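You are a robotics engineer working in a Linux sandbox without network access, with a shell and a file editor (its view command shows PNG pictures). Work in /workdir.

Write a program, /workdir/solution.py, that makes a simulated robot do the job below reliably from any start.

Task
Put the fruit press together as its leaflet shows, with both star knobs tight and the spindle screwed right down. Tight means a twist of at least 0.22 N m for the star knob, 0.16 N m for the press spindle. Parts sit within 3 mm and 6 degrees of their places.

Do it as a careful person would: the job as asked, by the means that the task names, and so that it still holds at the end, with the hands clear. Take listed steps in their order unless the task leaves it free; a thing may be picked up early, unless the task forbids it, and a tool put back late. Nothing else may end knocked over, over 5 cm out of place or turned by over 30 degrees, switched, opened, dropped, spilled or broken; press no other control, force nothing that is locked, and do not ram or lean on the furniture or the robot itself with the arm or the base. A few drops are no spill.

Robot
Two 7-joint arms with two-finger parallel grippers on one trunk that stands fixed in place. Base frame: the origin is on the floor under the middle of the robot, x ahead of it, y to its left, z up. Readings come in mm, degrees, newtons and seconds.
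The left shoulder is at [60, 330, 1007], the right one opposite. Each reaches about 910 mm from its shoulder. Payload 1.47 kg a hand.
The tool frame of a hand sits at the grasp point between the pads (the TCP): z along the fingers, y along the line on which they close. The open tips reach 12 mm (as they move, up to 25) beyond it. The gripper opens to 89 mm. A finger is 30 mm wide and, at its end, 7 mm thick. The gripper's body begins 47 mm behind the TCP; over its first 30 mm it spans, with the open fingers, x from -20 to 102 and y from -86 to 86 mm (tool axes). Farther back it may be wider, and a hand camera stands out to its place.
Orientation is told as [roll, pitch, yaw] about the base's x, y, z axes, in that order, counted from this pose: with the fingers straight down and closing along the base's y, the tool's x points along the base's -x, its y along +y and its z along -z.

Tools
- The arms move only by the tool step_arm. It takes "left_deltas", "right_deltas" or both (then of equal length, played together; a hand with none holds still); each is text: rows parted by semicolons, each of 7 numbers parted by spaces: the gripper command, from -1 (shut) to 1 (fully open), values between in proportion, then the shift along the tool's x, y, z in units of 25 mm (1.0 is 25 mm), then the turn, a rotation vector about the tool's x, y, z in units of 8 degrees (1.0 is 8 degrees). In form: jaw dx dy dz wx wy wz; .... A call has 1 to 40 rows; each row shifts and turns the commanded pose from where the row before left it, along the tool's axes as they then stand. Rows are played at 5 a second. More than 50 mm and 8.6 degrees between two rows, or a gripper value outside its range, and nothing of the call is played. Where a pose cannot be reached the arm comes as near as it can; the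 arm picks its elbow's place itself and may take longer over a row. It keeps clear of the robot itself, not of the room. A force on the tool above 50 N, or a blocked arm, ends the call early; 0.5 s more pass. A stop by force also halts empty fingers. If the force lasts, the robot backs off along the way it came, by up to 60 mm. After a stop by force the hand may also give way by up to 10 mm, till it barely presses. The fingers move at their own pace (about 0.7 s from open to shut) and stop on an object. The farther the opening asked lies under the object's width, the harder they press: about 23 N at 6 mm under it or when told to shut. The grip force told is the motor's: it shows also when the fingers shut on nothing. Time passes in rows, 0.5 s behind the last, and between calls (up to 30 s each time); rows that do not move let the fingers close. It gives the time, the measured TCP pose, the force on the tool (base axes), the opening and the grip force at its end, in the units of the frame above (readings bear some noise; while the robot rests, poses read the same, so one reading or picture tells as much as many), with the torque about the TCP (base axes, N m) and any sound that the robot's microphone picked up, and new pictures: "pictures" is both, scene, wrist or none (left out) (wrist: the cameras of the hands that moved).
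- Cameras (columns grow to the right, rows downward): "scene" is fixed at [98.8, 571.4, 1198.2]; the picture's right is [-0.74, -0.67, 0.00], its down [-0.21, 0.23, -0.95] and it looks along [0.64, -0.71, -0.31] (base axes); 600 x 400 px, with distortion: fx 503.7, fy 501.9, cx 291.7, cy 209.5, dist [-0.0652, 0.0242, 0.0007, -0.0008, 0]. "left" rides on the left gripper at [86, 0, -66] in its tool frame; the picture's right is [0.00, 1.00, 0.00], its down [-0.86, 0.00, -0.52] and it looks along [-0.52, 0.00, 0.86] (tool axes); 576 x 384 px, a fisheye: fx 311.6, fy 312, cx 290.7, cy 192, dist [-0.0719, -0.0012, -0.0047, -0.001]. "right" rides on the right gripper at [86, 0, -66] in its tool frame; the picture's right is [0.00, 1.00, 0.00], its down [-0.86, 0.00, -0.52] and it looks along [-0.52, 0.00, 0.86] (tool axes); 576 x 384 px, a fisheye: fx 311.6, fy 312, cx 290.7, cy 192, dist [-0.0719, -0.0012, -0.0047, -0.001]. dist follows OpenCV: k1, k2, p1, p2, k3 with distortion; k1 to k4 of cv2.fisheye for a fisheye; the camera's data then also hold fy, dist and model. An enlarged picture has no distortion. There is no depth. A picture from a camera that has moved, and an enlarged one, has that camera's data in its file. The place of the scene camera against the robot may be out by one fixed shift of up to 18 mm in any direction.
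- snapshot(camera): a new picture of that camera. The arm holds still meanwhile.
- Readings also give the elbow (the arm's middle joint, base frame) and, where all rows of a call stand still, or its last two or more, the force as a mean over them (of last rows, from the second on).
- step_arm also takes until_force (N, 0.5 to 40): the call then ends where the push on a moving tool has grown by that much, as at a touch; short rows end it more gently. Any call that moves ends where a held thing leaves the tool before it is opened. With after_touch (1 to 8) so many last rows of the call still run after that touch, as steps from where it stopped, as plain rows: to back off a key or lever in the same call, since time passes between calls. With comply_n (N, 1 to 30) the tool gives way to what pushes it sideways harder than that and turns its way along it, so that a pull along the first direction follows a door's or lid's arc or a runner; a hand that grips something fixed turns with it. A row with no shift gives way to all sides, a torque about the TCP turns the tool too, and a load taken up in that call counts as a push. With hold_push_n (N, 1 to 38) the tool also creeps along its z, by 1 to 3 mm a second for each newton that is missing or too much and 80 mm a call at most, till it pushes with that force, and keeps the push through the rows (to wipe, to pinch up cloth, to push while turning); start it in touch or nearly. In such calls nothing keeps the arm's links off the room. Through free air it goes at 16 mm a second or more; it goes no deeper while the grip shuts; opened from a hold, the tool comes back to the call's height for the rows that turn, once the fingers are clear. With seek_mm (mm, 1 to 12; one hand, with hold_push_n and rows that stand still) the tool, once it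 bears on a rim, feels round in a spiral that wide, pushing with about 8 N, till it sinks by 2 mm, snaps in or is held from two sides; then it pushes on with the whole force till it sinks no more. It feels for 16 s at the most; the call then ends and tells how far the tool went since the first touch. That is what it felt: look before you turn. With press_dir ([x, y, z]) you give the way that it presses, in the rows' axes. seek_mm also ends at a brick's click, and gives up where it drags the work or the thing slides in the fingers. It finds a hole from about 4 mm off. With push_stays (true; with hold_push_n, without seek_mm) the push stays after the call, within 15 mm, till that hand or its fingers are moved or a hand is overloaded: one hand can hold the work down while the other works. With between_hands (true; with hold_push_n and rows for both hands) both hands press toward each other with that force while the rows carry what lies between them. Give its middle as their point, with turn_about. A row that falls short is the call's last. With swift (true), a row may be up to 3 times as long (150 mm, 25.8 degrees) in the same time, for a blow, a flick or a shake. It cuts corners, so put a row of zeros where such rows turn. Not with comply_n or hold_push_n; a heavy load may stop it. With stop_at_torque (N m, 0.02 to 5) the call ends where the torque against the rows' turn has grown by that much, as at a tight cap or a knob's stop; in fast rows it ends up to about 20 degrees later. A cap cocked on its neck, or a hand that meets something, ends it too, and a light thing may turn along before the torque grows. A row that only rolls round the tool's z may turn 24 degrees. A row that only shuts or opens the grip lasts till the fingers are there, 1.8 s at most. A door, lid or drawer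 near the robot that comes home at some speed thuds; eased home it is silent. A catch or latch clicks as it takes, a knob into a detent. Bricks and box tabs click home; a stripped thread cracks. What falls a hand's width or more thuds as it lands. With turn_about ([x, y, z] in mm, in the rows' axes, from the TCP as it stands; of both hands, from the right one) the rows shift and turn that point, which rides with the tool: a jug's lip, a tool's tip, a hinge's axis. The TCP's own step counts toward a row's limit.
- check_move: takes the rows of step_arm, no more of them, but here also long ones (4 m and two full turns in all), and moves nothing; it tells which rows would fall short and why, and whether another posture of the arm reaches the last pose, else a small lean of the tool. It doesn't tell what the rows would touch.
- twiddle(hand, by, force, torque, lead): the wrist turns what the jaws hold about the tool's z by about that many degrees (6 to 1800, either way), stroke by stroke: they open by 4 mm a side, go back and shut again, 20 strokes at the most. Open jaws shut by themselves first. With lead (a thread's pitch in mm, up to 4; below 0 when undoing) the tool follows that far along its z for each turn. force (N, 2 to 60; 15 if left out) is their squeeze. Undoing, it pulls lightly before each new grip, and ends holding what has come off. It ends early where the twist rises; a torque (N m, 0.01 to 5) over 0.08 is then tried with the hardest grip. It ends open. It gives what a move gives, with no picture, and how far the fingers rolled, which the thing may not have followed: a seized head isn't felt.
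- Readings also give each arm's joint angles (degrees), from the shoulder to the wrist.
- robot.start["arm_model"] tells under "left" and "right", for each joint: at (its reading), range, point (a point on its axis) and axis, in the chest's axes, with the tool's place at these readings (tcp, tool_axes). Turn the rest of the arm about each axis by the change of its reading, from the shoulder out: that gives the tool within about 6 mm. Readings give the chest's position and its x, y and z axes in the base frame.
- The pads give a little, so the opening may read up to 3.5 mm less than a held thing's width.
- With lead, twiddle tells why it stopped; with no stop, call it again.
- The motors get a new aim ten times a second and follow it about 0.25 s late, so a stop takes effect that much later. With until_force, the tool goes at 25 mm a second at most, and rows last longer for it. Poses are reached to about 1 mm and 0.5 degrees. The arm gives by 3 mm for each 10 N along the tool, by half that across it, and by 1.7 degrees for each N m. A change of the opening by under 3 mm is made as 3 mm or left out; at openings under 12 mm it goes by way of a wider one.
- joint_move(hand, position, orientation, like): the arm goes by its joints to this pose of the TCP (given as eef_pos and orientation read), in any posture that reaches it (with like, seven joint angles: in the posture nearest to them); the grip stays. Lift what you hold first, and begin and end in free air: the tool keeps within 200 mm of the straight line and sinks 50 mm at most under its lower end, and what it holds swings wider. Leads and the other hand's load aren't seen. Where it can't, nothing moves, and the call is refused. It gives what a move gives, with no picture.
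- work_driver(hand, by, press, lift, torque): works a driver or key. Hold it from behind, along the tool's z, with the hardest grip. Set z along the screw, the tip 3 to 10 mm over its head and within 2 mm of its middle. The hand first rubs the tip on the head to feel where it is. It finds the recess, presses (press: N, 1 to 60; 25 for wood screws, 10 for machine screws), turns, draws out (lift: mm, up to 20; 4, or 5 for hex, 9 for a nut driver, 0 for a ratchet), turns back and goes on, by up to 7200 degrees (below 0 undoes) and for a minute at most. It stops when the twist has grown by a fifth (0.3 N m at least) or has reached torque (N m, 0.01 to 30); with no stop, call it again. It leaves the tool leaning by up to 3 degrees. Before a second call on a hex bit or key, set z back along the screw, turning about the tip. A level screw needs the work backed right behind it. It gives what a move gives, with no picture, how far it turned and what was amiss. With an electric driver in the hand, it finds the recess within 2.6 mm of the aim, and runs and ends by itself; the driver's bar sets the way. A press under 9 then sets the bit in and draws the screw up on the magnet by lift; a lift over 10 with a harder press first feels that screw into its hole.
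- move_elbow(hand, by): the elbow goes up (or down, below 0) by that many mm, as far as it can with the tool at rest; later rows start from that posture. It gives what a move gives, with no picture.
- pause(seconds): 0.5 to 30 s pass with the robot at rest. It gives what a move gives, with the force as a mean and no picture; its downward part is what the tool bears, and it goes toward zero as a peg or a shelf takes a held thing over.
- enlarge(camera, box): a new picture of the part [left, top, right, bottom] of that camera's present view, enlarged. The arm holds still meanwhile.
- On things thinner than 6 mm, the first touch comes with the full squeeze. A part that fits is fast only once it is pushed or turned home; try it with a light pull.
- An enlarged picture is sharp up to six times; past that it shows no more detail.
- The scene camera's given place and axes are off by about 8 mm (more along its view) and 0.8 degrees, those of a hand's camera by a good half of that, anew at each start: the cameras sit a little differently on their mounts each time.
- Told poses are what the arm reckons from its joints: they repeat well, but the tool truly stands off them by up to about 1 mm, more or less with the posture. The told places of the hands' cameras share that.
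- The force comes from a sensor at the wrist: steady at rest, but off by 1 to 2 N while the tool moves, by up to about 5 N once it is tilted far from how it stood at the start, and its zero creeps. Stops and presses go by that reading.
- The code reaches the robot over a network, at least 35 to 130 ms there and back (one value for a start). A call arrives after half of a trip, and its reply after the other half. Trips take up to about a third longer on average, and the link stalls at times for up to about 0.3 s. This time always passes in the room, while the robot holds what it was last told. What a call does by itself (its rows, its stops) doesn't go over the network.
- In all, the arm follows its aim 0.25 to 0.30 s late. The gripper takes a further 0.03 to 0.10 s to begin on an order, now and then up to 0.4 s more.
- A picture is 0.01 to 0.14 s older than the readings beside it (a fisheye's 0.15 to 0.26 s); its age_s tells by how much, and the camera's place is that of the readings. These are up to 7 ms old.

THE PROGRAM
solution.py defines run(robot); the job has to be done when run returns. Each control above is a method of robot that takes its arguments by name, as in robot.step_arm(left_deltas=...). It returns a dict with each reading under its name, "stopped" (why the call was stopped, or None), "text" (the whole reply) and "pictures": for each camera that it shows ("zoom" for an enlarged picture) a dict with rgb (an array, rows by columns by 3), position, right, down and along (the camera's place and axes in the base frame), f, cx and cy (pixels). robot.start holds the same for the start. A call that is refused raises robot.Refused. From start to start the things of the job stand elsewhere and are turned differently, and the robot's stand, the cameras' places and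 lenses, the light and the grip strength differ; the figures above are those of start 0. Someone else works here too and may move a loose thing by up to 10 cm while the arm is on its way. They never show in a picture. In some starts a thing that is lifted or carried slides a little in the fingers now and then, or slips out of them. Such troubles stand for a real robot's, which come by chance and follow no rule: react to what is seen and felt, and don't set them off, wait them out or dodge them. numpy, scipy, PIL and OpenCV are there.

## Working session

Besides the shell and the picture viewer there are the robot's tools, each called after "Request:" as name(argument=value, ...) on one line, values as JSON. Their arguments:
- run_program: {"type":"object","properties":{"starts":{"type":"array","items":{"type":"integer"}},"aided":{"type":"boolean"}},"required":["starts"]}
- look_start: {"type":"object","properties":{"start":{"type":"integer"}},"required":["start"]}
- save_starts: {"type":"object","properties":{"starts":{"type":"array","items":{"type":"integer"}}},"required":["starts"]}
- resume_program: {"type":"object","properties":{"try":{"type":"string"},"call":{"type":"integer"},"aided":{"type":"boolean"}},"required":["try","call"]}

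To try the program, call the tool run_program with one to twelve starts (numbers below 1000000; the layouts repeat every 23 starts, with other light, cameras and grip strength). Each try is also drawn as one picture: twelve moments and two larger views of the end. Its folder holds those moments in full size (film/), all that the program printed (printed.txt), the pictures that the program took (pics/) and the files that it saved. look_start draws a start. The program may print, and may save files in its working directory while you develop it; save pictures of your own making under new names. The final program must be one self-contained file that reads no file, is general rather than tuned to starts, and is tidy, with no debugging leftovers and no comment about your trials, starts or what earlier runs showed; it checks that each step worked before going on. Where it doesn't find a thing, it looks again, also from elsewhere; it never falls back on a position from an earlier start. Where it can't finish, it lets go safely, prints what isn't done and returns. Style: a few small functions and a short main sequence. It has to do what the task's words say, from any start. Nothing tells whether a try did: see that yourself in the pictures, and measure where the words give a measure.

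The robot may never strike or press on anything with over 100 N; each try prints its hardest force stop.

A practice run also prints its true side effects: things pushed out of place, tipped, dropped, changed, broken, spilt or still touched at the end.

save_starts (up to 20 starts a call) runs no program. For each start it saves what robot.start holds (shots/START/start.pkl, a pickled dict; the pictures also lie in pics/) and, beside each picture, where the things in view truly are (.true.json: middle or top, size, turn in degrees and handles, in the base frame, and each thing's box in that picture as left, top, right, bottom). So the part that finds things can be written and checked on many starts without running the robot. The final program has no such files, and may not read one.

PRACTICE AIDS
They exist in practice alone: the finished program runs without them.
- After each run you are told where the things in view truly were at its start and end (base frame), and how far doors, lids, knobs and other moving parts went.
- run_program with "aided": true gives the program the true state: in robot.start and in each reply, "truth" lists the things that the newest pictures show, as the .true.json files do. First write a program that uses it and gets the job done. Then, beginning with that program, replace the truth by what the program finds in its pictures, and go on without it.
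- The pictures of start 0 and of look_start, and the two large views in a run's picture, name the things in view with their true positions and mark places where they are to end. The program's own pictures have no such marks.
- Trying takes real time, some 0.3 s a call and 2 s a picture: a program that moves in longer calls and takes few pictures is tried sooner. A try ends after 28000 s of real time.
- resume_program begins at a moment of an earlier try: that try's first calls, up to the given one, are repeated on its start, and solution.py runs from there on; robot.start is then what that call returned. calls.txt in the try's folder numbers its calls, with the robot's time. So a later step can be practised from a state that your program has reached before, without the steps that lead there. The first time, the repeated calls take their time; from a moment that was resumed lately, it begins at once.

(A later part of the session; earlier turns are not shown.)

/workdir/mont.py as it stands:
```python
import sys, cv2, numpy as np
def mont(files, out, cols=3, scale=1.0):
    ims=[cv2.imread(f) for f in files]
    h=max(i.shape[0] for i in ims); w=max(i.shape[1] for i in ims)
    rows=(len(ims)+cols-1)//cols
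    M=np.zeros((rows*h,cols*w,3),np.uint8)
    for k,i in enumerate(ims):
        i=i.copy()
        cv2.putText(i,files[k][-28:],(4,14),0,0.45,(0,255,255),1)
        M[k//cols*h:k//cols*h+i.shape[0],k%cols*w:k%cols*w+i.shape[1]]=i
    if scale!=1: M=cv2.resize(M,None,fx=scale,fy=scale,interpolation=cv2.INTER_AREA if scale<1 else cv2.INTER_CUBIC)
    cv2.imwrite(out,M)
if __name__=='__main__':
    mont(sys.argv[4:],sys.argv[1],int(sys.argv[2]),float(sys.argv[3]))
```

View /workdir/tmp/m.png

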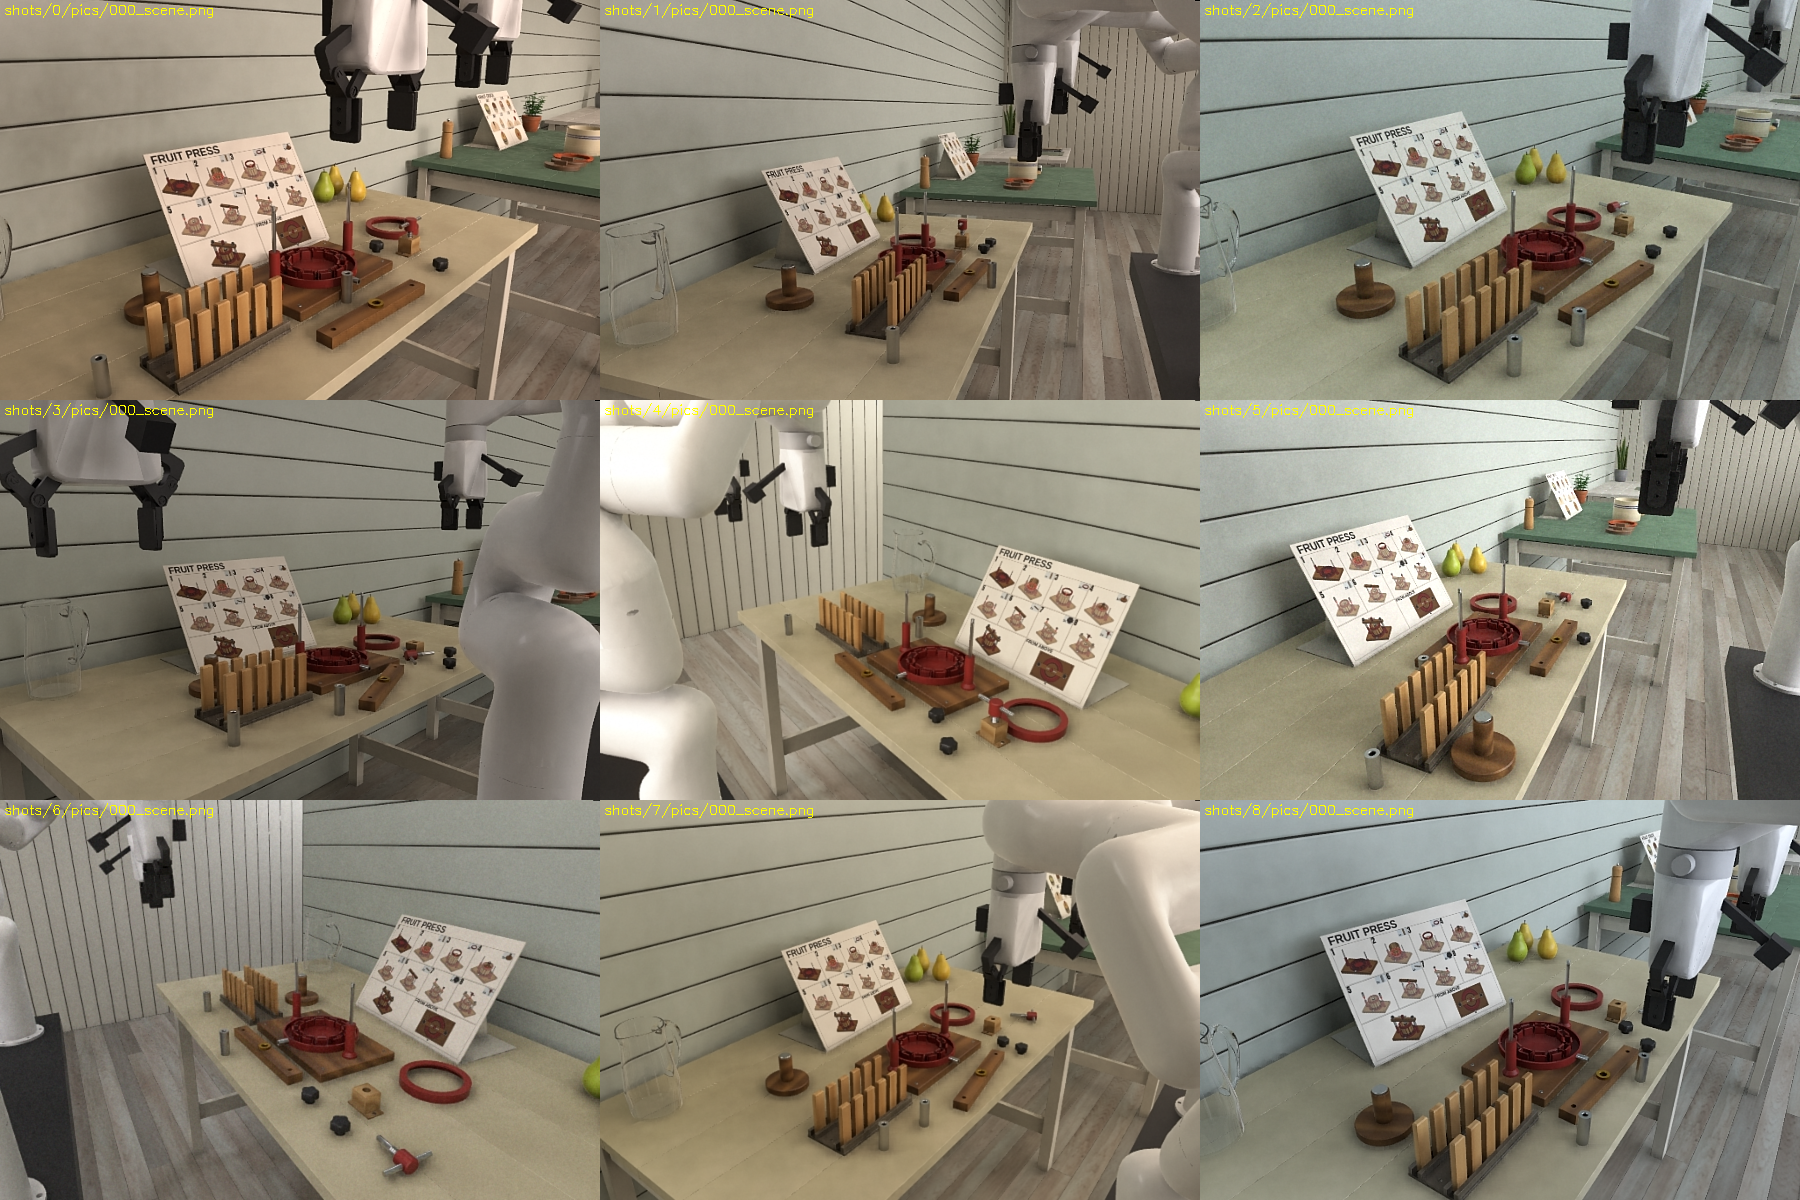

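View /workdir/tmp/m2.png

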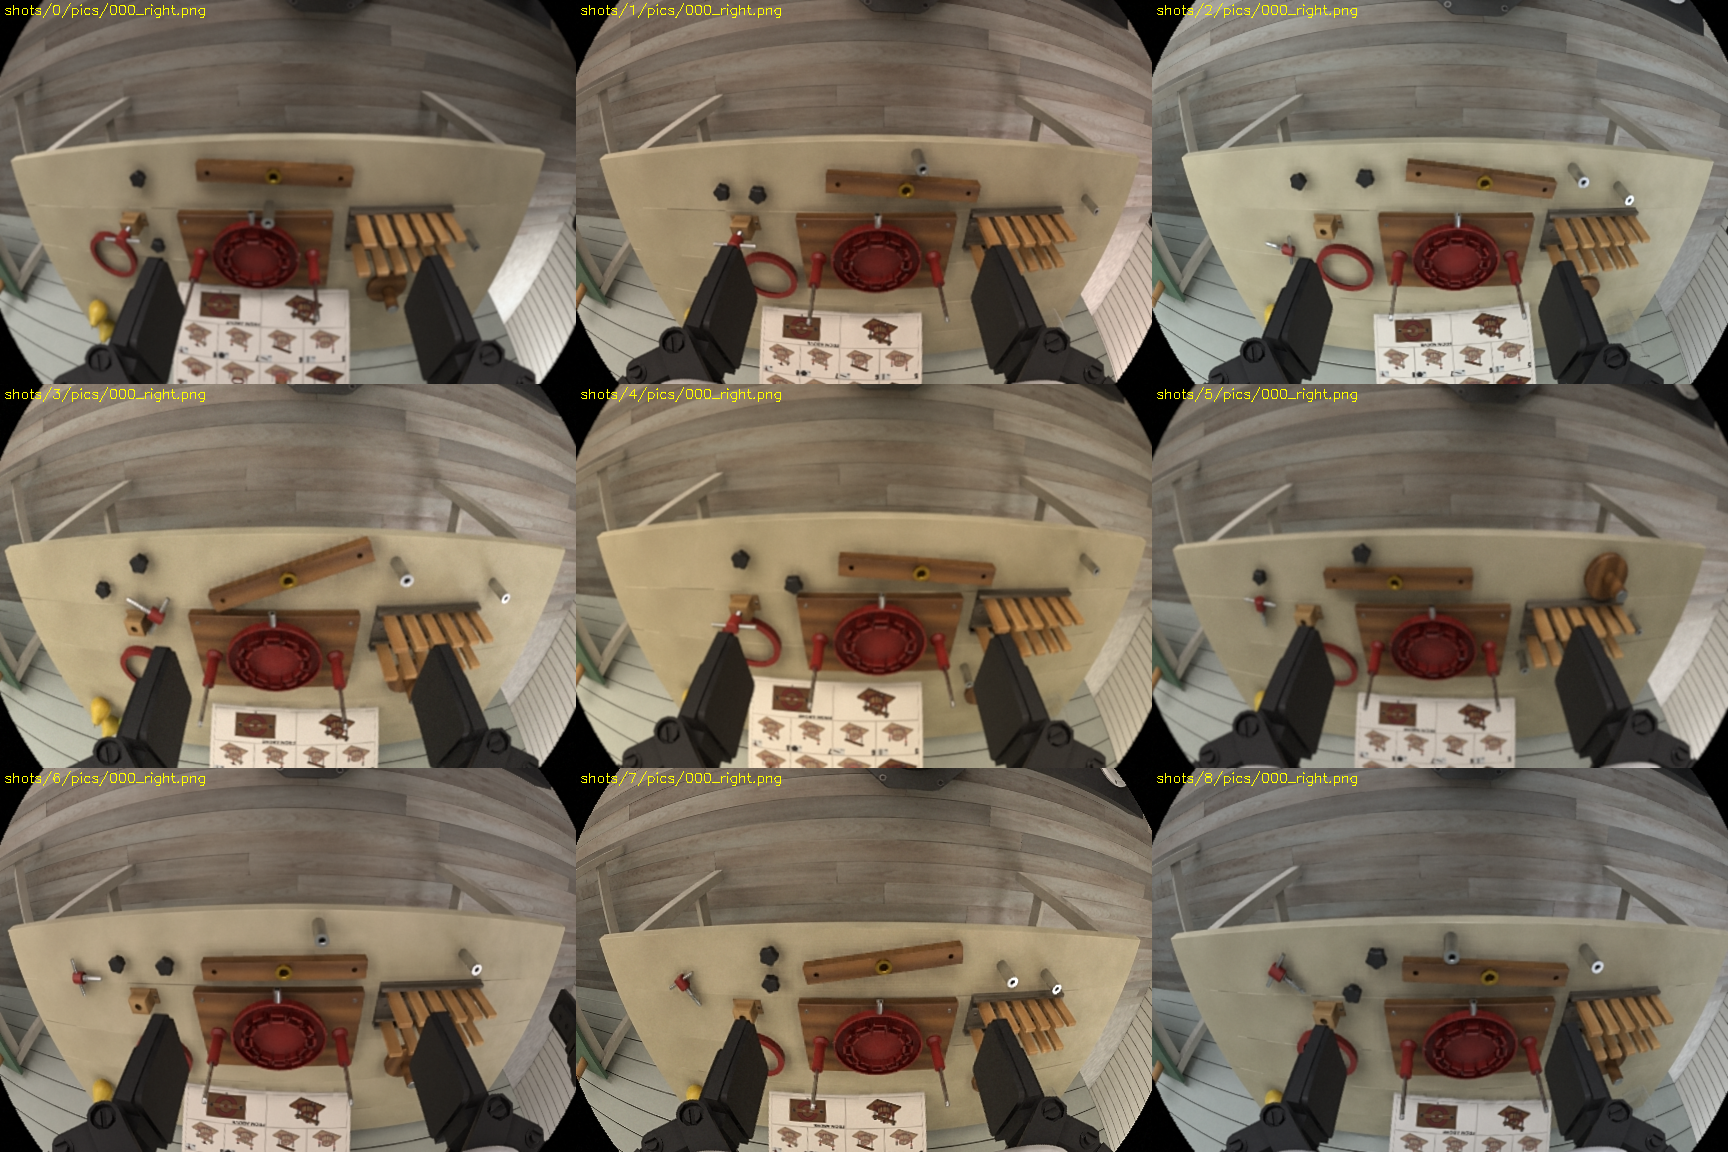

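```bash
cd /workdir; python3 - <<'E'
import json,glob
for s in range(20):
    seen={}
    for f in glob.glob(f'shots/{s}/pics/*.true.json'):
        for t in json.load(open(f))['things']:
            seen[(t['name'],tuple(t['centre']))]=t
    print('--',s)
    st=[t for k,t in sorted(seen.items()) if k[0]=='basket stave']
    print('  staves',len(st),st[0]['centre'],st[-1]['centre'],st[0]['yaw'])
    for k,t in sorted(seen.items()):
        if k[0]!='basket stave': print('  ',{a:b for a,b in t.items() if a not in('box',)})
E
python3 mont.py tmp/m2.png 3 1 shots/{9,10,11,12,13,14,15,16,17,18,19}/pics/000_right.png
```

```text
-- 0
  staves 12 [634.0, 10.0, 796.0] [706.0, 200.0, 796.0] -90.0
   {'name': 'basket hoop', 'centre': [765.0, -576.0, 749.0], 'size': [142.0, 142.0, 18.0], 'yaw': 96.0, 'tilt': 0, 'foot_top_z': [740.0, 758.0]}
   {'name': 'press crossbeam', 'centre': [540.0, -156.0, 754.0], 'size': [280.0, 36.0, 28.0], 'yaw': 87.0, 'tilt': 0, 'foot_top_z': [740.0, 768.0]}
   {'name': 'pressing plate', 'centre': [857.0, 110.0, 782.0], 'size': [106.0, 106.0, 85.0], 'yaw': -90.0, 'tilt': 0, 'foot_top_z': [740.0, 825.0], 'handles': [[857.0, 110.0, 808.0]]}
   {'name': 'spacer sleeve', 'centre': [614.0, -167.0, 770.0], 'size': [22.0, 21.0, 60.0], 'yaw': 116.0, 'tilt': 0, 'foot_top_z': [740.0, 800.0]}
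-- 1
  staves 12 [634.0, 110.0, 796.0] [706.0, 300.0, 796.0] -90.0
   {'name': 'basket hoop', 'centre': [804.0, -349.0, 749.0], 'size': [142.0, 142.0, 18.0], 'yaw': 16.0, 'tilt': 0, 'foot_top_z': [740.0, 758.0]}
   {'name': 'press crossbeam', 'centre': [562.0, -51.0, 754.0], 'size': [280.0, 36.0, 28.0], 'yaw': -95.0, 'tilt': 0, 'foot_top_z': [740.0, 768.0]}
   {'name': 'pressing plate', 'centre': [908.0, 213.0, 782.0], 'size': [106.0, 106.0, 85.0], 'yaw': -119.0, 'tilt': 0, 'foot_top_z': [740.0, 825.0], 'handles': [[908.0, 213.0, 808.0]]}
   {'name': 'spacer sleeve', 'centre': [598.0, 395.0, 770.0], 'size': [22.0, 21.0, 60.0], 'yaw': 135.0, 'tilt': 0, 'foot_top_z': [740.0, 800.0]}
-- 2
  staves 12 [634.0, 110.0, 796.0] [706.0, 300.0, 796.0] -90.0
   {'name': 'basket hoop', 'centre': [786.0, -358.0, 749.0], 'size': [142.0, 142.0, 18.0], 'yaw': 160.0, 'tilt': 0, 'foot_top_z': [740.0, 758.0]}
   {'name': 'press crossbeam', 'centre': [545.0, -54.0, 754.0], 'size': [280.0, 36.0, 28.0], 'yaw': -98.0, 'tilt': 0, 'foot_top_z': [740.0, 768.0]}
   {'name': 'pressing plate', 'centre': [884.0, 251.0, 782.0], 'size': [106.0, 106.0, 85.0], 'yaw': -135.0, 'tilt': 0, 'foot_top_z': [740.0, 825.0], 'handles': [[884.0, 251.0, 808.0]]}
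   {'name': 'spacer sleeve', 'centre': [523.0, 122.0, 770.0], 'size': [22.0, 21.0, 60.0], 'yaw': 20.0, 'tilt': 0, 'foot_top_z': [740.0, 800.0]}
-- 3
  staves 12 [634.0, 60.0, 796.0] [706.0, 250.0, 796.0] -90.0
   {'name': 'basket hoop', 'centre': [807.0, -453.0, 749.0], 'size': [142.0, 142.0, 18.0], 'yaw': -77.0, 'tilt': 0, 'foot_top_z': [740.0, 758.0]}
   {'name': 'press crossbeam', 'centre': [549.0, -123.0, 754.0], 'size': [280.0, 36.0, 28.0], 'yaw': -69.0, 'tilt': 0, 'foot_top_z': [740.0, 768.0]}
   {'name': 'pressing plate', 'centre': [823.0, 153.0, 782.0], 'size': [106.0, 106.0, 85.0], 'yaw': 9.0, 'tilt': 0, 'foot_top_z': [740.0, 825.0], 'handles': [[823.0, 153.0, 808.0]]}
   {'name': 'spacer sleeve', 'centre': [528.0, 58.0, 770.0], 'size': [22.0, 21.0, 60.0], 'yaw': 164.0, 'tilt': 0, 'foot_top_z': [740.0, 800.0]}
-- 4
  staves 12 [634.0, 160.0, 796.0] [706.0, 350.0, 796.0] -90.0
   {'name': 'basket hoop', 'centre': [759.0, -332.0, 749.0], 'size': [142.0, 142.0, 18.0], 'yaw': 90.0, 'tilt': 0, 'foot_top_z': [740.0, 758.0]}
   {'name': 'press crossbeam', 'centre': [569.0, 16.0, 754.0], 'size': [280.0, 36.0, 28.0], 'yaw': -94.0, 'tilt': 0, 'foot_top_z': [740.0, 768.0]}
   {'name': 'pressing plate', 'centre': [942.0, 233.0, 782.0], 'size': [106.0, 106.0, 85.0], 'yaw': 14.0, 'tilt': 0, 'foot_top_z': [740.0, 825.0], 'handles': [[942.0, 233.0, 808.0]]}
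   {'name': 'spacer sleeve', 'centre': [839.0, 155.0, 770.0], 'size': [22.0, 21.0, 60.0], 'yaw': 68.0, 'tilt': 0, 'foot_top_z': [740.0, 800.0]}
-- 5
  staves 12 [634.0, 10.0, 796.0] [706.0, 200.0, 796.0] -90.0
   {'name': 'basket hoop', 'centre': [814.0, -456.0, 749.0], 'size': [142.0, 142.0, 18.0], 'yaw': 159.0, 'tilt': 0, 'foot_top_z': [740.0, 758.0]}
   {'name': 'press crossbeam', 'centre': [562.0, -266.0, 754.0], 'size': [280.0, 36.0, 28.0], 'yaw': -90.0, 'tilt': 0, 'foot_top_z': [740.0, 768.0]}
   {'name': 'pressing plate', 'centre': [559.0, 158.0, 782.0], 'size': [106.0, 106.0, 85.0], 'yaw': 1.0, 'tilt': 0, 'foot_top_z': [740.0, 825.0], 'handles': [[559.0, 158.0, 808.0]]}
   {'name': 'spacer sleeve', 'centre': [769.0, -1.0, 770.0], 'size': [22.0, 21.0, 60.0], 'yaw': 56.0, 'tilt': 0, 'foot_top_z': [740.0, 800.0]}
-- 6
  staves 12 [634.0, 110.0, 796.0] [706.0, 300.0, 796.0] -90.0
   {'name': 'basket hoop', 'centre': [826.0, -373.0, 749.0], 'size': [142.0, 142.0, 18.0], 'yaw': 92.0, 'tilt': 0, 'foot_top_z': [740.0, 758.0]}
   {'name': 'press crossbeam', 'centre': [580.0, -88.0, 754.0], 'size': [280.0, 36.0, 28.0], 'yaw': -89.0, 'tilt': 0, 'foot_top_z': [740.0, 768.0]}
   {'name': 'pressing plate', 'centre': [841.0, 192.0, 782.0], 'size': [106.0, 106.0, 85.0], 'yaw': 172.0, 'tilt': 0, 'foot_top_z': [740.0, 825.0], 'handles': [[841.0, 192.0, 808.0]]}
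   {'name': 'spacer sleeve', 'centre': [504.0, -33.0, 770.0], 'size': [22.0, 21.0, 60.0], 'yaw': 27.0, 'tilt': 0, 'foot_top_z': [740.0, 800.0]}
-- 7
  staves 12 [634.0, 60.0, 796.0] [706.0, 250.0, 796.0] -90.0
   {'name': 'basket hoop', 'centre': [798.0, -435.0, 749.0], 'size': [142.0, 142.0, 18.0], 'yaw': 159.0, 'tilt': 0, 'foot_top_z': [740.0, 758.0]}
   {'name': 'press crossbeam', 'centre': [540.0, -145.0, 754.0], 'size': [280.0, 36.0, 28.0], 'yaw': 99.0, 'tilt': 0, 'foot_top_z': [740.0, 768.0]}
   {'name': 'pressing plate', 'centre': [907.0, 159.0, 782.0], 'size': [106.0, 106.0, 85.0], 'yaw': -75.0, 'tilt': 0, 'foot_top_z': [740.0, 825.0], 'handles': [[907.0, 159.0, 808.0]]}
   {'name': 'spacer sleeve', 'centre': [552.0, 87.0, 770.0], 'size': [22.0, 21.0, 60.0], 'yaw': -52.0, 'tilt': 0, 'foot_top_z': [740.0, 800.0]}
-- 8
  staves 12 [634.0, 160.0, 796.0] [706.0, 350.0, 796.0] -90.0
   {'name': 'basket hoop', 'centre': [782.0, -359.0, 749.0], 'size': [142.0, 142.0, 18.0], 'yaw': 4.0, 'tilt': 0, 'foot_top_z': [740.0, 758.0]}
   {'name': 'press crossbeam', 'centre': [565.0, -26.0, 754.0], 'size': [280.0, 36.0, 28.0], 'yaw': -93.0, 'tilt': 0, 'foot_top_z': [740.0, 768.0]}
   {'name': 'pressing plate', 'centre': [837.0, 311.0, 782.0], 'size': [106.0, 106.0, 85.0], 'yaw': -149.0, 'tilt': 0, 'foot_top_z': [740.0, 825.0], 'handles': [[837.0, 311.0, 808.0]]}
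   {'name': 'spacer sleeve', 'centre': [506.0, -88.0, 770.0], 'size': [22.0, 21.0, 60.0], 'yaw': 67.0, 'tilt': 0, 'foot_top_z': [740.0, 800.0]}
-- 9
  staves 12 [634.0, 160.0, 796.0] [706.0, 350.0, 796.0] -90.0
   {'name': 'basket hoop', 'centre': [785.0, -322.0, 749.0], 'size': [142.0, 142.0, 18.0], 'yaw': 180.0, 'tilt': 0, 'foot_top_z': [740.0, 758.0]}
   {'name': 'press crossbeam', 'centre': [569.0, -104.0, 754.0], 'size': [280.0, 36.0, 28.0], 'yaw': 99.0, 'tilt': 0, 'foot_top_z': [740.0, 768.0]}
   {'name': 'pressing plate', 'centre': [905.0, 213.0, 782.0], 'size': [106.0, 106.0, 85.0], 'yaw': 15.0, 'tilt': 0, 'foot_top_z': [740.0, 825.0], 'handles': [[905.0, 213.0, 808.0]]}
   {'name': 'spacer sleeve', 'centre': [537.0, 412.0, 770.0], 'size': [22.0, 21.0, 60.0], 'yaw': 108.0, 'tilt': 0, 'foot_top_z': [740.0, 800.0]}
-- 10
  staves 12 [634.0, 210.0, 796.0] [706.0, 400.0, 796.0] -90.0
   {'name': 'basket hoop', 'centre': [909.0, -349.0, 749.0], 'size': [142.0, 142.0, 18.0], 'yaw': 62.0, 'tilt': 0, 'foot_top_z': [740.0, 758.0]}
   {'name': 'press crossbeam', 'centre': [556.0, -21.0, 754.0], 'size': [280.0, 36.0, 28.0], 'yaw': 89.0, 'tilt': 0, 'foot_top_z': [740.0, 768.0]}
   {'name': 'pressing plate', 'centre': [882.0, 362.0, 782.0], 'size': [106.0, 106.0, 85.0], 'yaw': -61.0, 'tilt': 0, 'foot_top_z': [740.0, 825.0], 'handles': [[882.0, 362.0, 808.0]]}
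   {'name': 'spacer sleeve', 'centre': [557.0, 311.0, 770.0], 'size': [22.0, 21.0, 60.0], 'yaw': -84.0, 'tilt': 0, 'foot_top_z': [740.0, 800.0]}
-- 11
  staves 12 [634.0, 110.0, 796.0] [706.0, 300.0, 796.0] -90.0
   {'name': 'basket hoop', 'centre': [798.0, -391.0, 749.0], 'size': [142.0, 142.0, 18.0], 'yaw': -105.0, 'tilt': 0, 'foot_top_z': [740.0, 758.0]}
   {'name': 'press crossbeam', 'centre': [564.0, -104.0, 754.0], 'size': [280.0, 36.0, 28.0], 'yaw': -89.0, 'tilt': 0, 'foot_top_z': [740.0, 768.0]}
   {'name': 'pressing plate', 'centre': [829.0, 247.0, 782.0], 'size': [106.0, 106.0, 85.0], 'yaw': 62.0, 'tilt': 0, 'foot_top_z': [740.0, 825.0], 'handles': [[829.0, 247.0, 808.0]]}
   {'name': 'spacer sleeve', 'centre': [614.0, -46.0, 770.0], 'size': [22.0, 21.0, 60.0], 'yaw': -92.0, 'tilt': 0, 'foot_top_z': [740.0, 800.0]}
-- 12
  staves 12 [634.0, 110.0, 796.0] [706.0, 300.0, 796.0] -90.0
   {'name': 'basket hoop', 'centre': [799.0, -380.0, 749.0], 'size': [142.0, 142.0, 18.0], 'yaw': -42.0, 'tilt': 0, 'foot_top_z': [740.0, 758.0]}
   {'name': 'press crossbeam', 'centre': [535.0, -19.0, 754.0], 'size': [280.0, 36.0, 28.0], 'yaw': -96.0, 'tilt': 0, 'foot_top_z': [740.0, 768.0]}
   {'name': 'pressing plate', 'centre': [847.0, 254.0, 782.0], 'size': [106.0, 106.0, 85.0], 'yaw': 100.0, 'tilt': 0, 'foot_top_z': [740.0, 825.0], 'handles': [[847.0, 254.0, 808.0]]}
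   {'name': 'spacer sleeve', 'centre': [577.0, 315.0, 770.0], 'size': [22.0, 21.0, 60.0], 'yaw': 165.0, 'tilt': 0, 'foot_top_z': [740.0, 800.0]}
-- 13
  staves 12 [634.0, 160.0, 796.0] [706.0, 350.0, 796.0] -90.0
   {'name': 'basket hoop', 'centre': [801.0, -376.0, 749.0], 'size': [142.0, 142.0, 18.0], 'yaw': -8.0, 'tilt': 0, 'foot_top_z': [740.0, 758.0]}
   {'name': 'press crossbeam', 'centre': [559.0, 25.0, 754.0], 'size': [280.0, 36.0, 28.0], 'yaw': -82.0, 'tilt': 0, 'foot_top_z': [740.0, 768.0]}
   {'name': 'pressing plate', 'centre': [897.0, 260.0, 782.0], 'size': [106.0, 106.0, 85.0], 'yaw': -172.0, 'tilt': 0, 'foot_top_z': [740.0, 825.0], 'handles': [[897.0, 260.0, 808.0]]}
   {'name': 'spacer sleeve', 'centre': [769.0, 377.0, 770.0], 'size': [22.0, 21.0, 60.0], 'yaw': 151.0, 'tilt': 0, 'foot_top_z': [740.0, 800.0]}
-- 14
  staves 12 [634.0, 210.0, 796.0] [706.0, 400.0, 796.0] -90.0
   {'name': 'basket hoop', 'centre': [783.0, -310.0, 749.0], 'size': [142.0, 142.0, 18.0], 'yaw': 3.0, 'tilt': 0, 'foot_top_z': [740.0, 758.0]}
   {'name': 'press crossbeam', 'centre': [545.0, 27.0, 754.0], 'size': [280.0, 36.0, 28.0], 'yaw': -92.0, 'tilt': 0, 'foot_top_z': [740.0, 768.0]}
   {'name': 'pressing plate', 'centre': [902.0, 218.0, 782.0], 'size': [106.0, 106.0, 85.0], 'yaw': 111.0, 'tilt': 0, 'foot_top_z': [740.0, 825.0], 'handles': [[902.0, 218.0, 808.0]]}
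   {'name': 'spacer sleeve', 'centre': [611.0, 64.0, 770.0], 'size': [22.0, 21.0, 60.0], 'yaw': -69.0, 'tilt': 0, 'foot_top_z': [740.0, 800.0]}
-- 15
  staves 12 [634.0, 210.0, 796.0] [706.0, 400.0, 796.0] -90.0
   {'name': 'basket hoop', 'centre': [799.0, -316.0, 749.0], 'size': [142.0, 142.0, 18.0], 'yaw': -13.0, 'tilt': 0, 'foot_top_z': [740.0, 758.0]}
   {'name': 'press crossbeam', 'centre': [550.0, 0.0, 754.0], 'size': [280.0, 36.0, 28.0], 'yaw': -90.0, 'tilt': 0, 'foot_top_z': [740.0, 768.0]}
   {'name': 'pressing plate', 'centre': [806.0, 422.0, 782.0], 'size': [106.0, 106.0, 85.0], 'yaw': -70.0, 'tilt': 0, 'foot_top_z': [740.0, 825.0], 'handles': [[806.0, 422.0, 808.0]]}
   {'name': 'spacer sleeve', 'centre': [507.0, -107.0, 770.0], 'size': [22.0, 21.0, 60.0], 'yaw': -92.0, 'tilt': 0, 'foot_top_z': [740.0, 800.0]}
-- 16
  staves 12 [634.0, 210.0, 796.0] [706.0, 400.0, 796.0] -90.0
   {'name': 'basket hoop', 'centre': [796.0, -400.0, 749.0], 'size': [142.0, 142.0, 18.0], 'yaw': -93.0, 'tilt': 0, 'foot_top_z': [740.0, 758.0]}
   {'name': 'press crossbeam', 'centre': [555.0, -55.0, 754.0], 'size': [280.0, 36.0, 28.0], 'yaw': -74.0, 'tilt': 0, 'foot_top_z': [740.0, 768.0]}
   {'name': 'pressing plate', 'centre': [869.0, 248.0, 782.0], 'size': [106.0, 106.0, 85.0], 'yaw': 120.0, 'tilt': 0, 'foot_top_z': [740.0, 825.0], 'handles': [[869.0, 248.0, 808.0]]}
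   {'name': 'spacer sleeve', 'centre': [531.0, 342.0, 770.0], 'size': [22.0, 21.0, 60.0], 'yaw': -131.0, 'tilt': 0, 'foot_top_z': [740.0, 800.0]}
-- 17
  staves 12 [634.0, 110.0, 796.0] [706.0, 300.0, 796.0] -90.0
   {'name': 'basket hoop', 'centre': [759.0, -360.0, 749.0], 'size': [142.0, 142.0, 18.0], 'yaw': -89.0, 'tilt': 0, 'foot_top_z': [740.0, 758.0]}
   {'name': 'press crossbeam', 'centre': [562.0, -37.0, 754.0], 'size': [280.0, 36.0, 28.0], 'yaw': -91.0, 'tilt': 0, 'foot_top_z': [740.0, 768.0]}
   {'name': 'pressing plate', 'centre': [832.0, 193.0, 782.0], 'size': [106.0, 106.0, 85.0], 'yaw': -119.0, 'tilt': 0, 'foot_top_z': [740.0, 825.0], 'handles': [[832.0, 193.0, 808.0]]}
   {'name': 'spacer sleeve', 'centre': [491.0, -13.0, 770.0], 'size': [22.0, 21.0, 60.0], 'yaw': -81.0, 'tilt': 0, 'foot_top_z': [740.0, 800.0]}
-- 18
  staves 12 [634.0, 110.0, 796.0] [706.0, 300.0, 796.0] -90.0
   {'name': 'basket hoop', 'centre': [840.0, -474.0, 749.0], 'size': [142.0, 142.0, 18.0], 'yaw': 44.0, 'tilt': 0, 'foot_top_z': [740.0, 758.0]}
   {'name': 'press crossbeam', 'centre': [552.0, 20.0, 754.0], 'size': [280.0, 36.0, 28.0], 'yaw': -93.0, 'tilt': 0, 'foot_top_z': [740.0, 768.0]}
   {'name': 'pressing plate', 'centre': [870.0, 194.0, 782.0], 'size': [106.0, 106.0, 85.0], 'yaw': 99.0, 'tilt': 0, 'foot_top_z': [740.0, 825.0], 'handles': [[870.0, 194.0, 808.0]]}
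   {'name': 'spacer sleeve', 'centre': [555.0, 319.0, 770.0], 'size': [22.0, 21.0, 60.0], 'yaw': -102.0, 'tilt': 0, 'foot_top_z': [740.0, 800.0]}
-- 19
  staves 12 [634.0, 110.0, 796.0] [706.0, 300.0, 796.0] -90.0
   {'name': 'basket hoop', 'centre': [803.0, -396.0, 749.0], 'size': [142.0, 142.0, 18.0], 'yaw': 92.0, 'tilt': 0, 'foot_top_z': [740.0, 758.0]}
   {'name': 'press crossbeam', 'centre': [518.0, -3.0, 754.0], 'size': [280.0, 36.0, 28.0], 'yaw': 87.0, 'tilt': 0, 'foot_top_z': [740.0, 768.0]}
   {'name': 'pressing plate', 'centre': [909.0, 199.0, 782.0], 'size': [106.0, 106.0, 85.0], 'yaw': -129.0, 'tilt': 0, 'foot_top_z': [740.0, 825.0], 'handles': [[909.0, 199.0, 808.0]]}
   {'name': 'spacer sleeve', 'centre': [573.0, 200.0, 770.0], 'size': [22.0, 21.0, 60.0], 'yaw': -39.0, 'tilt': 0, 'foot_top_z': [740.0, 800.0]}
```

View /workdir/tmp/m2.png

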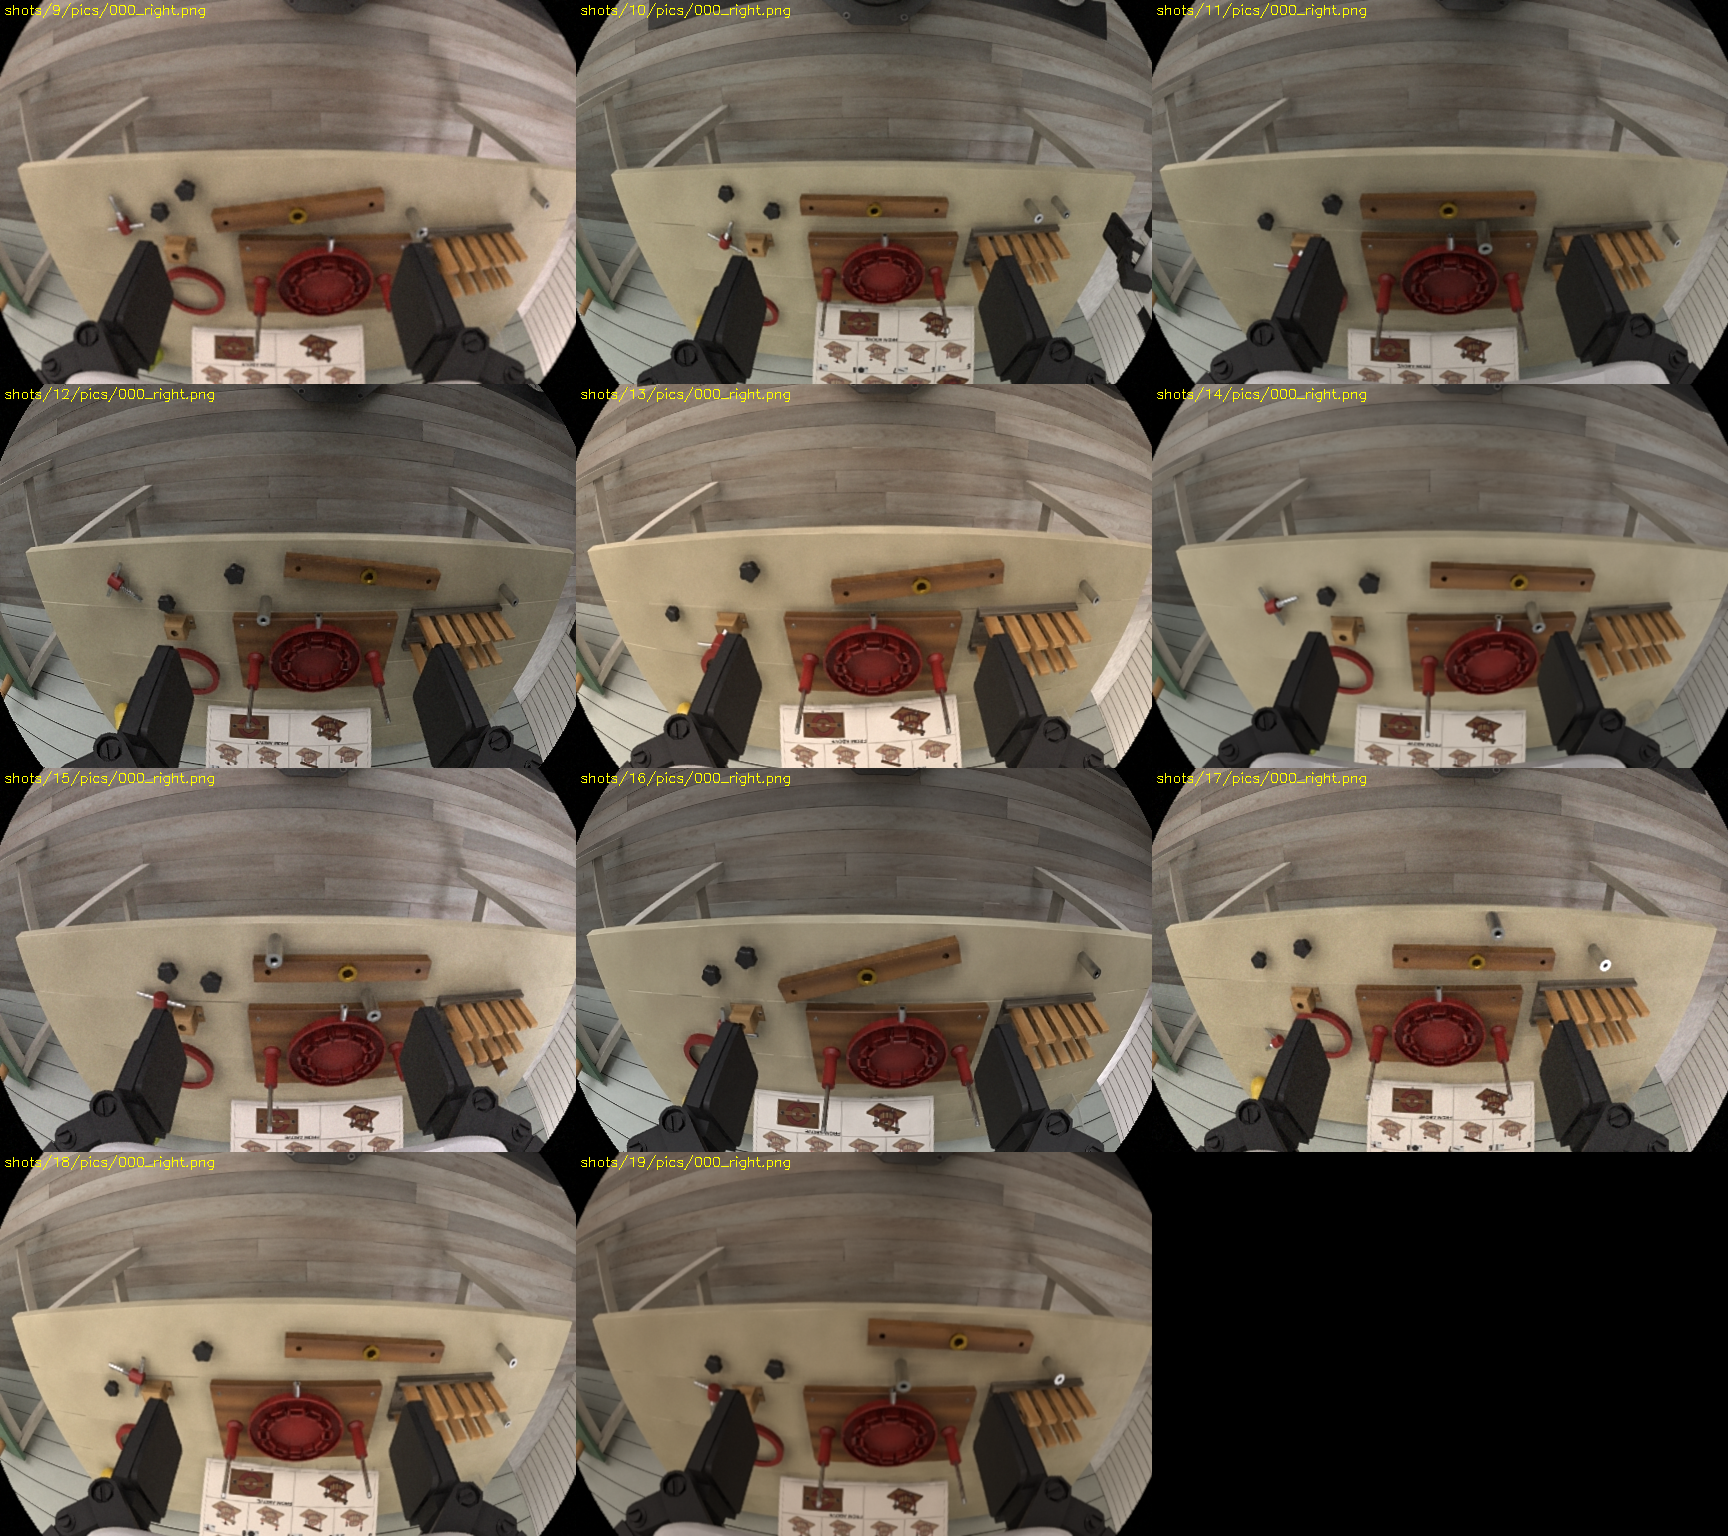

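```bash
cd /workdir; cat > base0.py <<'E'
import numpy as np, cv2, time, pickle
from scipy.spatial.transform import Rotation as Rot
R0=np.diag([-1.,1,-1])
def ori2R(o): return Rot.from_euler('xyz',o,degrees=True).as_matrix()@R0
def R2ori(R): return Rot.from_matrix(R@R0.T).as_euler('xyz',degrees=True)
class B:
    def __init__(s,robot):
        s.r=robot; s.last=robot.start; s.jaw={'left':1,'right':1}; s.n=0
    def pose(s,h): return np.array(s.last[h+'_eef_pos'],float),ori2R(s.last[h+'_orientation'])
    def rows(s,h,p,R,step=40,ang=8,jaw=None):
        p0,Ra=s.pose(h); p=np.array(p,float)
        rv=Rot.from_matrix(Ra.T@R).as_rotvec()
        n=int(max(1,np.ceil(np.linalg.norm(p-p0)/step),np.ceil(np.degrees(np.linalg.norm(rv))/ang)))
        out=[];Rc=Ra
        if jaw is not None: s.jaw[h]=jaw
        for i in range(n):
            d=Rc.T@(p-p0)/n/25
            out.append([s.jaw[h],*d,*(np.degrees(rv)/n/8)])
            Rc=Rc@Rot.from_rotvec(rv/n).as_matrix()
        return out
    def play(s,h,rows,**k):
        t=time.time()
        s.last=s.r.step_arm(**{h+'_deltas':';'.join(' '.join('%.4f'%v for v in r) for r in rows)},**k)
        print('  play',h,len(rows),'%.1fs'%(time.time()-t),s.last['time'],s.last[h+'_eef_pos'],s.last[h+'_orientation'],s.last[h+'_wrist_force'],s.last[h+'_width'],s.last[h+'_joint angles'],s.last['stopped'])
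        return s.last
    def go(s,h,p,o,step=40,ang=8,jaw=None,**k):
        R=ori2R(o) if np.ndim(o)==1 else o
        return s.play(h,s.rows(h,p,R,step,ang,jaw),**k)
E
cat base0.py > solution.py; cat >> solution.py <<'E'
def run(robot):
    b=B(robot)
    print(robot.start.get('truth'))
    r=b.go('left',[450,350,1100],[0,0,0])
    r=b.go('right',[680,-100,1080],[0,-35,0],pictures='wrist')
    print(r['text']); print(r.keys())
    t=time.time()
    z=robot.enlarge(camera='right',box=[170,60,410,220]); print(time.time()-t, z['text'], {k:(v if k!='rgb' else v.shape) for k,v in z['pictures']['zoom'].items()})
    z=robot.enlarge(camera='scene',box=[140,100,320,280])
    r=b.go('right',[690,-100,980],[0,0,0],pictures='wrist')
    z=robot.enlarge(camera='right',box=[188,100,388,260])
    r=b.go('right',[620,-420,900],[0,0,0],pictures='wrist')
    z=robot.enlarge(camera='right',box=[188,100,388,260])
    r=b.go('left',[650,200,960],[0,0,0],pictures='both')
E
```

```text
(no output)
```

Request:
run_program(starts=[2], aided=true)

```text
start 2: the program ran to its end; ended at 11 s after 9 calls; force stops 0; side effects: none; picture: runs/002_start2/film.png
truly, at the start (base frame, mm): basket stave middle [634.0, 300.0, 796.0], turned -90.0 degrees; basket stave middle [634.0, 262.0, 796.0], turned -90.0 degrees; basket stave middle [634.0, 224.0, 796.0], turned -90.0 degrees; basket stave middle [634.0, 186.0, 796.0], turned -90.0 degrees; basket stave middle [634.0, 148.0, 796.0], turned -90.0 degrees; basket stave middle [634.0, 110.0, 796.0], turned -90.0 degrees; basket stave middle [706.0, 300.0, 796.0], turned -90.0 degrees; basket stave middle [706.0, 262.0, 796.0], turned -90.0 degrees; basket stave middle [706.0, 224.0, 796.0], turned -90.0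 degrees; basket stave middle [706.0, 186.0, 796.0], turned -90.0 degrees; basket stave middle [706.0, 148.0, 796.0], turned -90.0 degrees; basket stave middle [706.0, 110.0, 796.0], turned -90.0 degrees; basket hoop middle [786.0, -358.0, 749.0], turned 160.0 degrees; pressing plate middle [884.0, 251.0, 782.0], turned -135.0 degrees; press crossbeam middle [545.0, -54.0, 754.0], turned -98.0 degrees; spacer sleeve middle [523.0, 122.0, 770.0], turned 20.0 degrees
truly, at the end (base frame, mm): basket stave middle [634.0, 300.0, 796.0], turned -90.0 degrees; basket stave middle [634.0, 262.0, 796.0], turned -90.0 degrees; basket stave middle [634.0, 224.0, 796.0], turned -90.0 degrees; basket stave middle [634.0, 186.0, 796.0], turned -90.0 degrees; basket stave middle [634.0, 148.0, 796.0], turned -90.0 degrees; basket stave middle [634.0, 110.0, 796.0], turned -90.0 degrees; basket stave middle [706.0, 300.0, 796.0], turned -90.0 degrees; basket stave middle [706.0, 262.0, 796.0], turned -90.0 degrees; basket stave middle [706.0, 224.0, 796.0], turned -90.0 degrees; basket stave middle [706.0, 186.0, 796.0], turned -90.0 degrees; basket stave middle [706.0, 148.0, 796.0], turned -90.0 degrees; basket stave middle [706.0, 110.0, 796.0], turned -90.0 degrees; basket hoop middle [786.0, -358.0, 749.0], turned 160.0 degrees; pressing plate middle [884.0, 251.0, 782.0], turned -135.0 degrees; press crossbeam middle [545.0, -54.0, 754.0], turned -98.0 degrees; spacer sleeve middle [523.0, 122.0, 770.0], turned 20.0 degrees
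rossbeam', 'centre': [545.0, -54.0, 754.0], 'size': [280.0, 36.0, 28.0], 'yaw': -98.0, 'tilt': 0, 'foot_top_z': [740.0, 768.0]}, {'name': 'spacer sleeve', 'centre': [523.0, 122.0, 770.0], 'size': [22.0, 21.0, 60.0], 'yaw': 20.0, 'tilt': 0, 'foot_top_z': [740.0, 800.0]}]
  play left 4 1.5s 1.4 [449.9, 350.6, 1099.9] [-0.2, -0.1, -0.1] [-0.2, -0.6, 0.4] 88.8 [81.5, -44.3, -55.2, 109.7, -35.2, 97.6, -149.9] None
  play right 9 4.0s 3.8 [680.1, -99.9, 1080.1] [0.0, -34.6, 0.2] [-0.2, 0.0, 0.6] 88.8 [46.3, 14.4, -25.8, 95.3, -10.1, 39.9, -151.3] None
time: 3.8
left_eef_pos: [449.8, 350.4, 1099.9]
left_orientation: [0.0, -0.2, -0.1]
left_wrist_force: [-0.2, -0.1, 0.5]
left_wrist_torque: [0.02, -0.02, -0.01]
left_width: 88.8
left_grasp_force: 0.0
left_joint angles: [81.4, -44.2, -55.0, 109.8, -35.3, 97.5, -149.8]
left_elbow: [75.1, 517.0, 1238.0]
right_eef_pos: [680.1, -99.9, 1080.1]
right_orientation: [0.0, -34.6, 0.2]
right_wrist_force: [-0.2, 0.0, 0.6]
right_wrist_torque: [0.01, 0.0, 0.01]
right_width: 88.8
right_grasp_force: 0.2
right_joint angles: [46.3, 14.4, -25.8, 95.3, -10.1, 39.9, -151.3]
right_elbow: [158.1, -259.9, 1279.1]
right joints allow a turn about the tool's z of: [360.0, -20.0]
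chest position: [-0.1, -0.1, 1006.9]
chest axes: [[1.0, 0.0, 0.0], [0.0, 1.0, 0.0], [0.0, 0.0, 1.0]]
dict_keys(['stopped', 'text', 'time', 'left_eef_pos', 'left_orientation', 'left_wrist_force', 'left_wrist_torque', 'left_width', 'left_grasp_force', 'left_joint angles', 'left_elbow', 'right_eef_pos', 'right_orientation', 'right_wrist_force', 'right_wrist_torque', 'right_width', 'right_grasp_force', 'right_joint angles', 'right_elbow', "right joints allow a turn about the tool's z of", 'chest position', 'chest axes', 'truth', 'pictures'])
1.3629963397979736 2.06 times; it has an f, cx and cy of its own {'position': array([ 571.5, -100.8, 1084.9]), 'right': array([-2.6e-03,  1.0e+00,  2.0e-04]), 'down': array([4.111e-01, 8.000e-04, 9.116e-01]), 'along': array([ 0.9116,  0.0024, -0.4111]), 'f': 643.2, 'cx': 289.7, 'cy': 415.2, 'age_s': 0.224, 'rgb': (576, 576, 3)}
  play right 5 3.3s 5.7 [690.1, -99.3, 979.5] [0.1, -0.2, -0.1] [0.0, -0.4, -0.2] 88.8 [28.5, 46.9, -18.3, 48.0, 13.4, 86.5, -164.9] None
  play right 9 4.6s 8.9 [620.1, -419.8, 901.1] [0.0, -0.2, -0.1] [0.2, 0.0, 0.0] 88.8 [-44.3, 27.8, 42.0, 98.8, -20.8, 61.2, -175.4] None
  play left 8 4.1s 11.3 [650.1, 200.1, 960.1] [-0.1, 0.0, 0.0] [-0.5, 0.0, 0.3] 88.8 [147.7, -47.5, -109.3, 79.5, -44.4, 83.2, -143.3] None
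```

```bash
cd /workdir; ls -R runs/002_start2; cat runs/002_start2/calls.txt; python3 mont.py tmp/m.png 3 1 runs/002_start2/pics/*.png
```

```text
runs/002_start2:
calls.txt
film
film.png
pics
printed.txt
solution.py

runs/002_start2/film:
00_0s.png
01_0s.png
02_6s.png
03_6s.png
04_6s.png
05_6s.png
06_11s.png
07_11s.png
08_11s.png
09_11s.png
10_11s.png
11_11s.png

runs/002_start2/pics:
000_left.json
000_left.png
000_right.json
000_right.png
000_scene.json
000_scene.png
002_right.json
002_right.png
003_zoom.json
003_zoom.png
004_zoom.json
004_zoom.png
005_right.json
005_right.png
007_zoom.json
007_zoom.png
008_right.json
008_right.png
009_zoom.json
009_zoom.png
010_left.json
010_left.png
010_scene.json
010_scene.png
1 1.4 s step_arm
2 3.8 s step_arm
3 3.8 s enlarge
4 3.9 s enlarge
5 5.7 s step_arm
6 5.7 s enlarge
7 8.9 s step_arm
8 9.0 s enlarge
9 11.3 s step_arm
```

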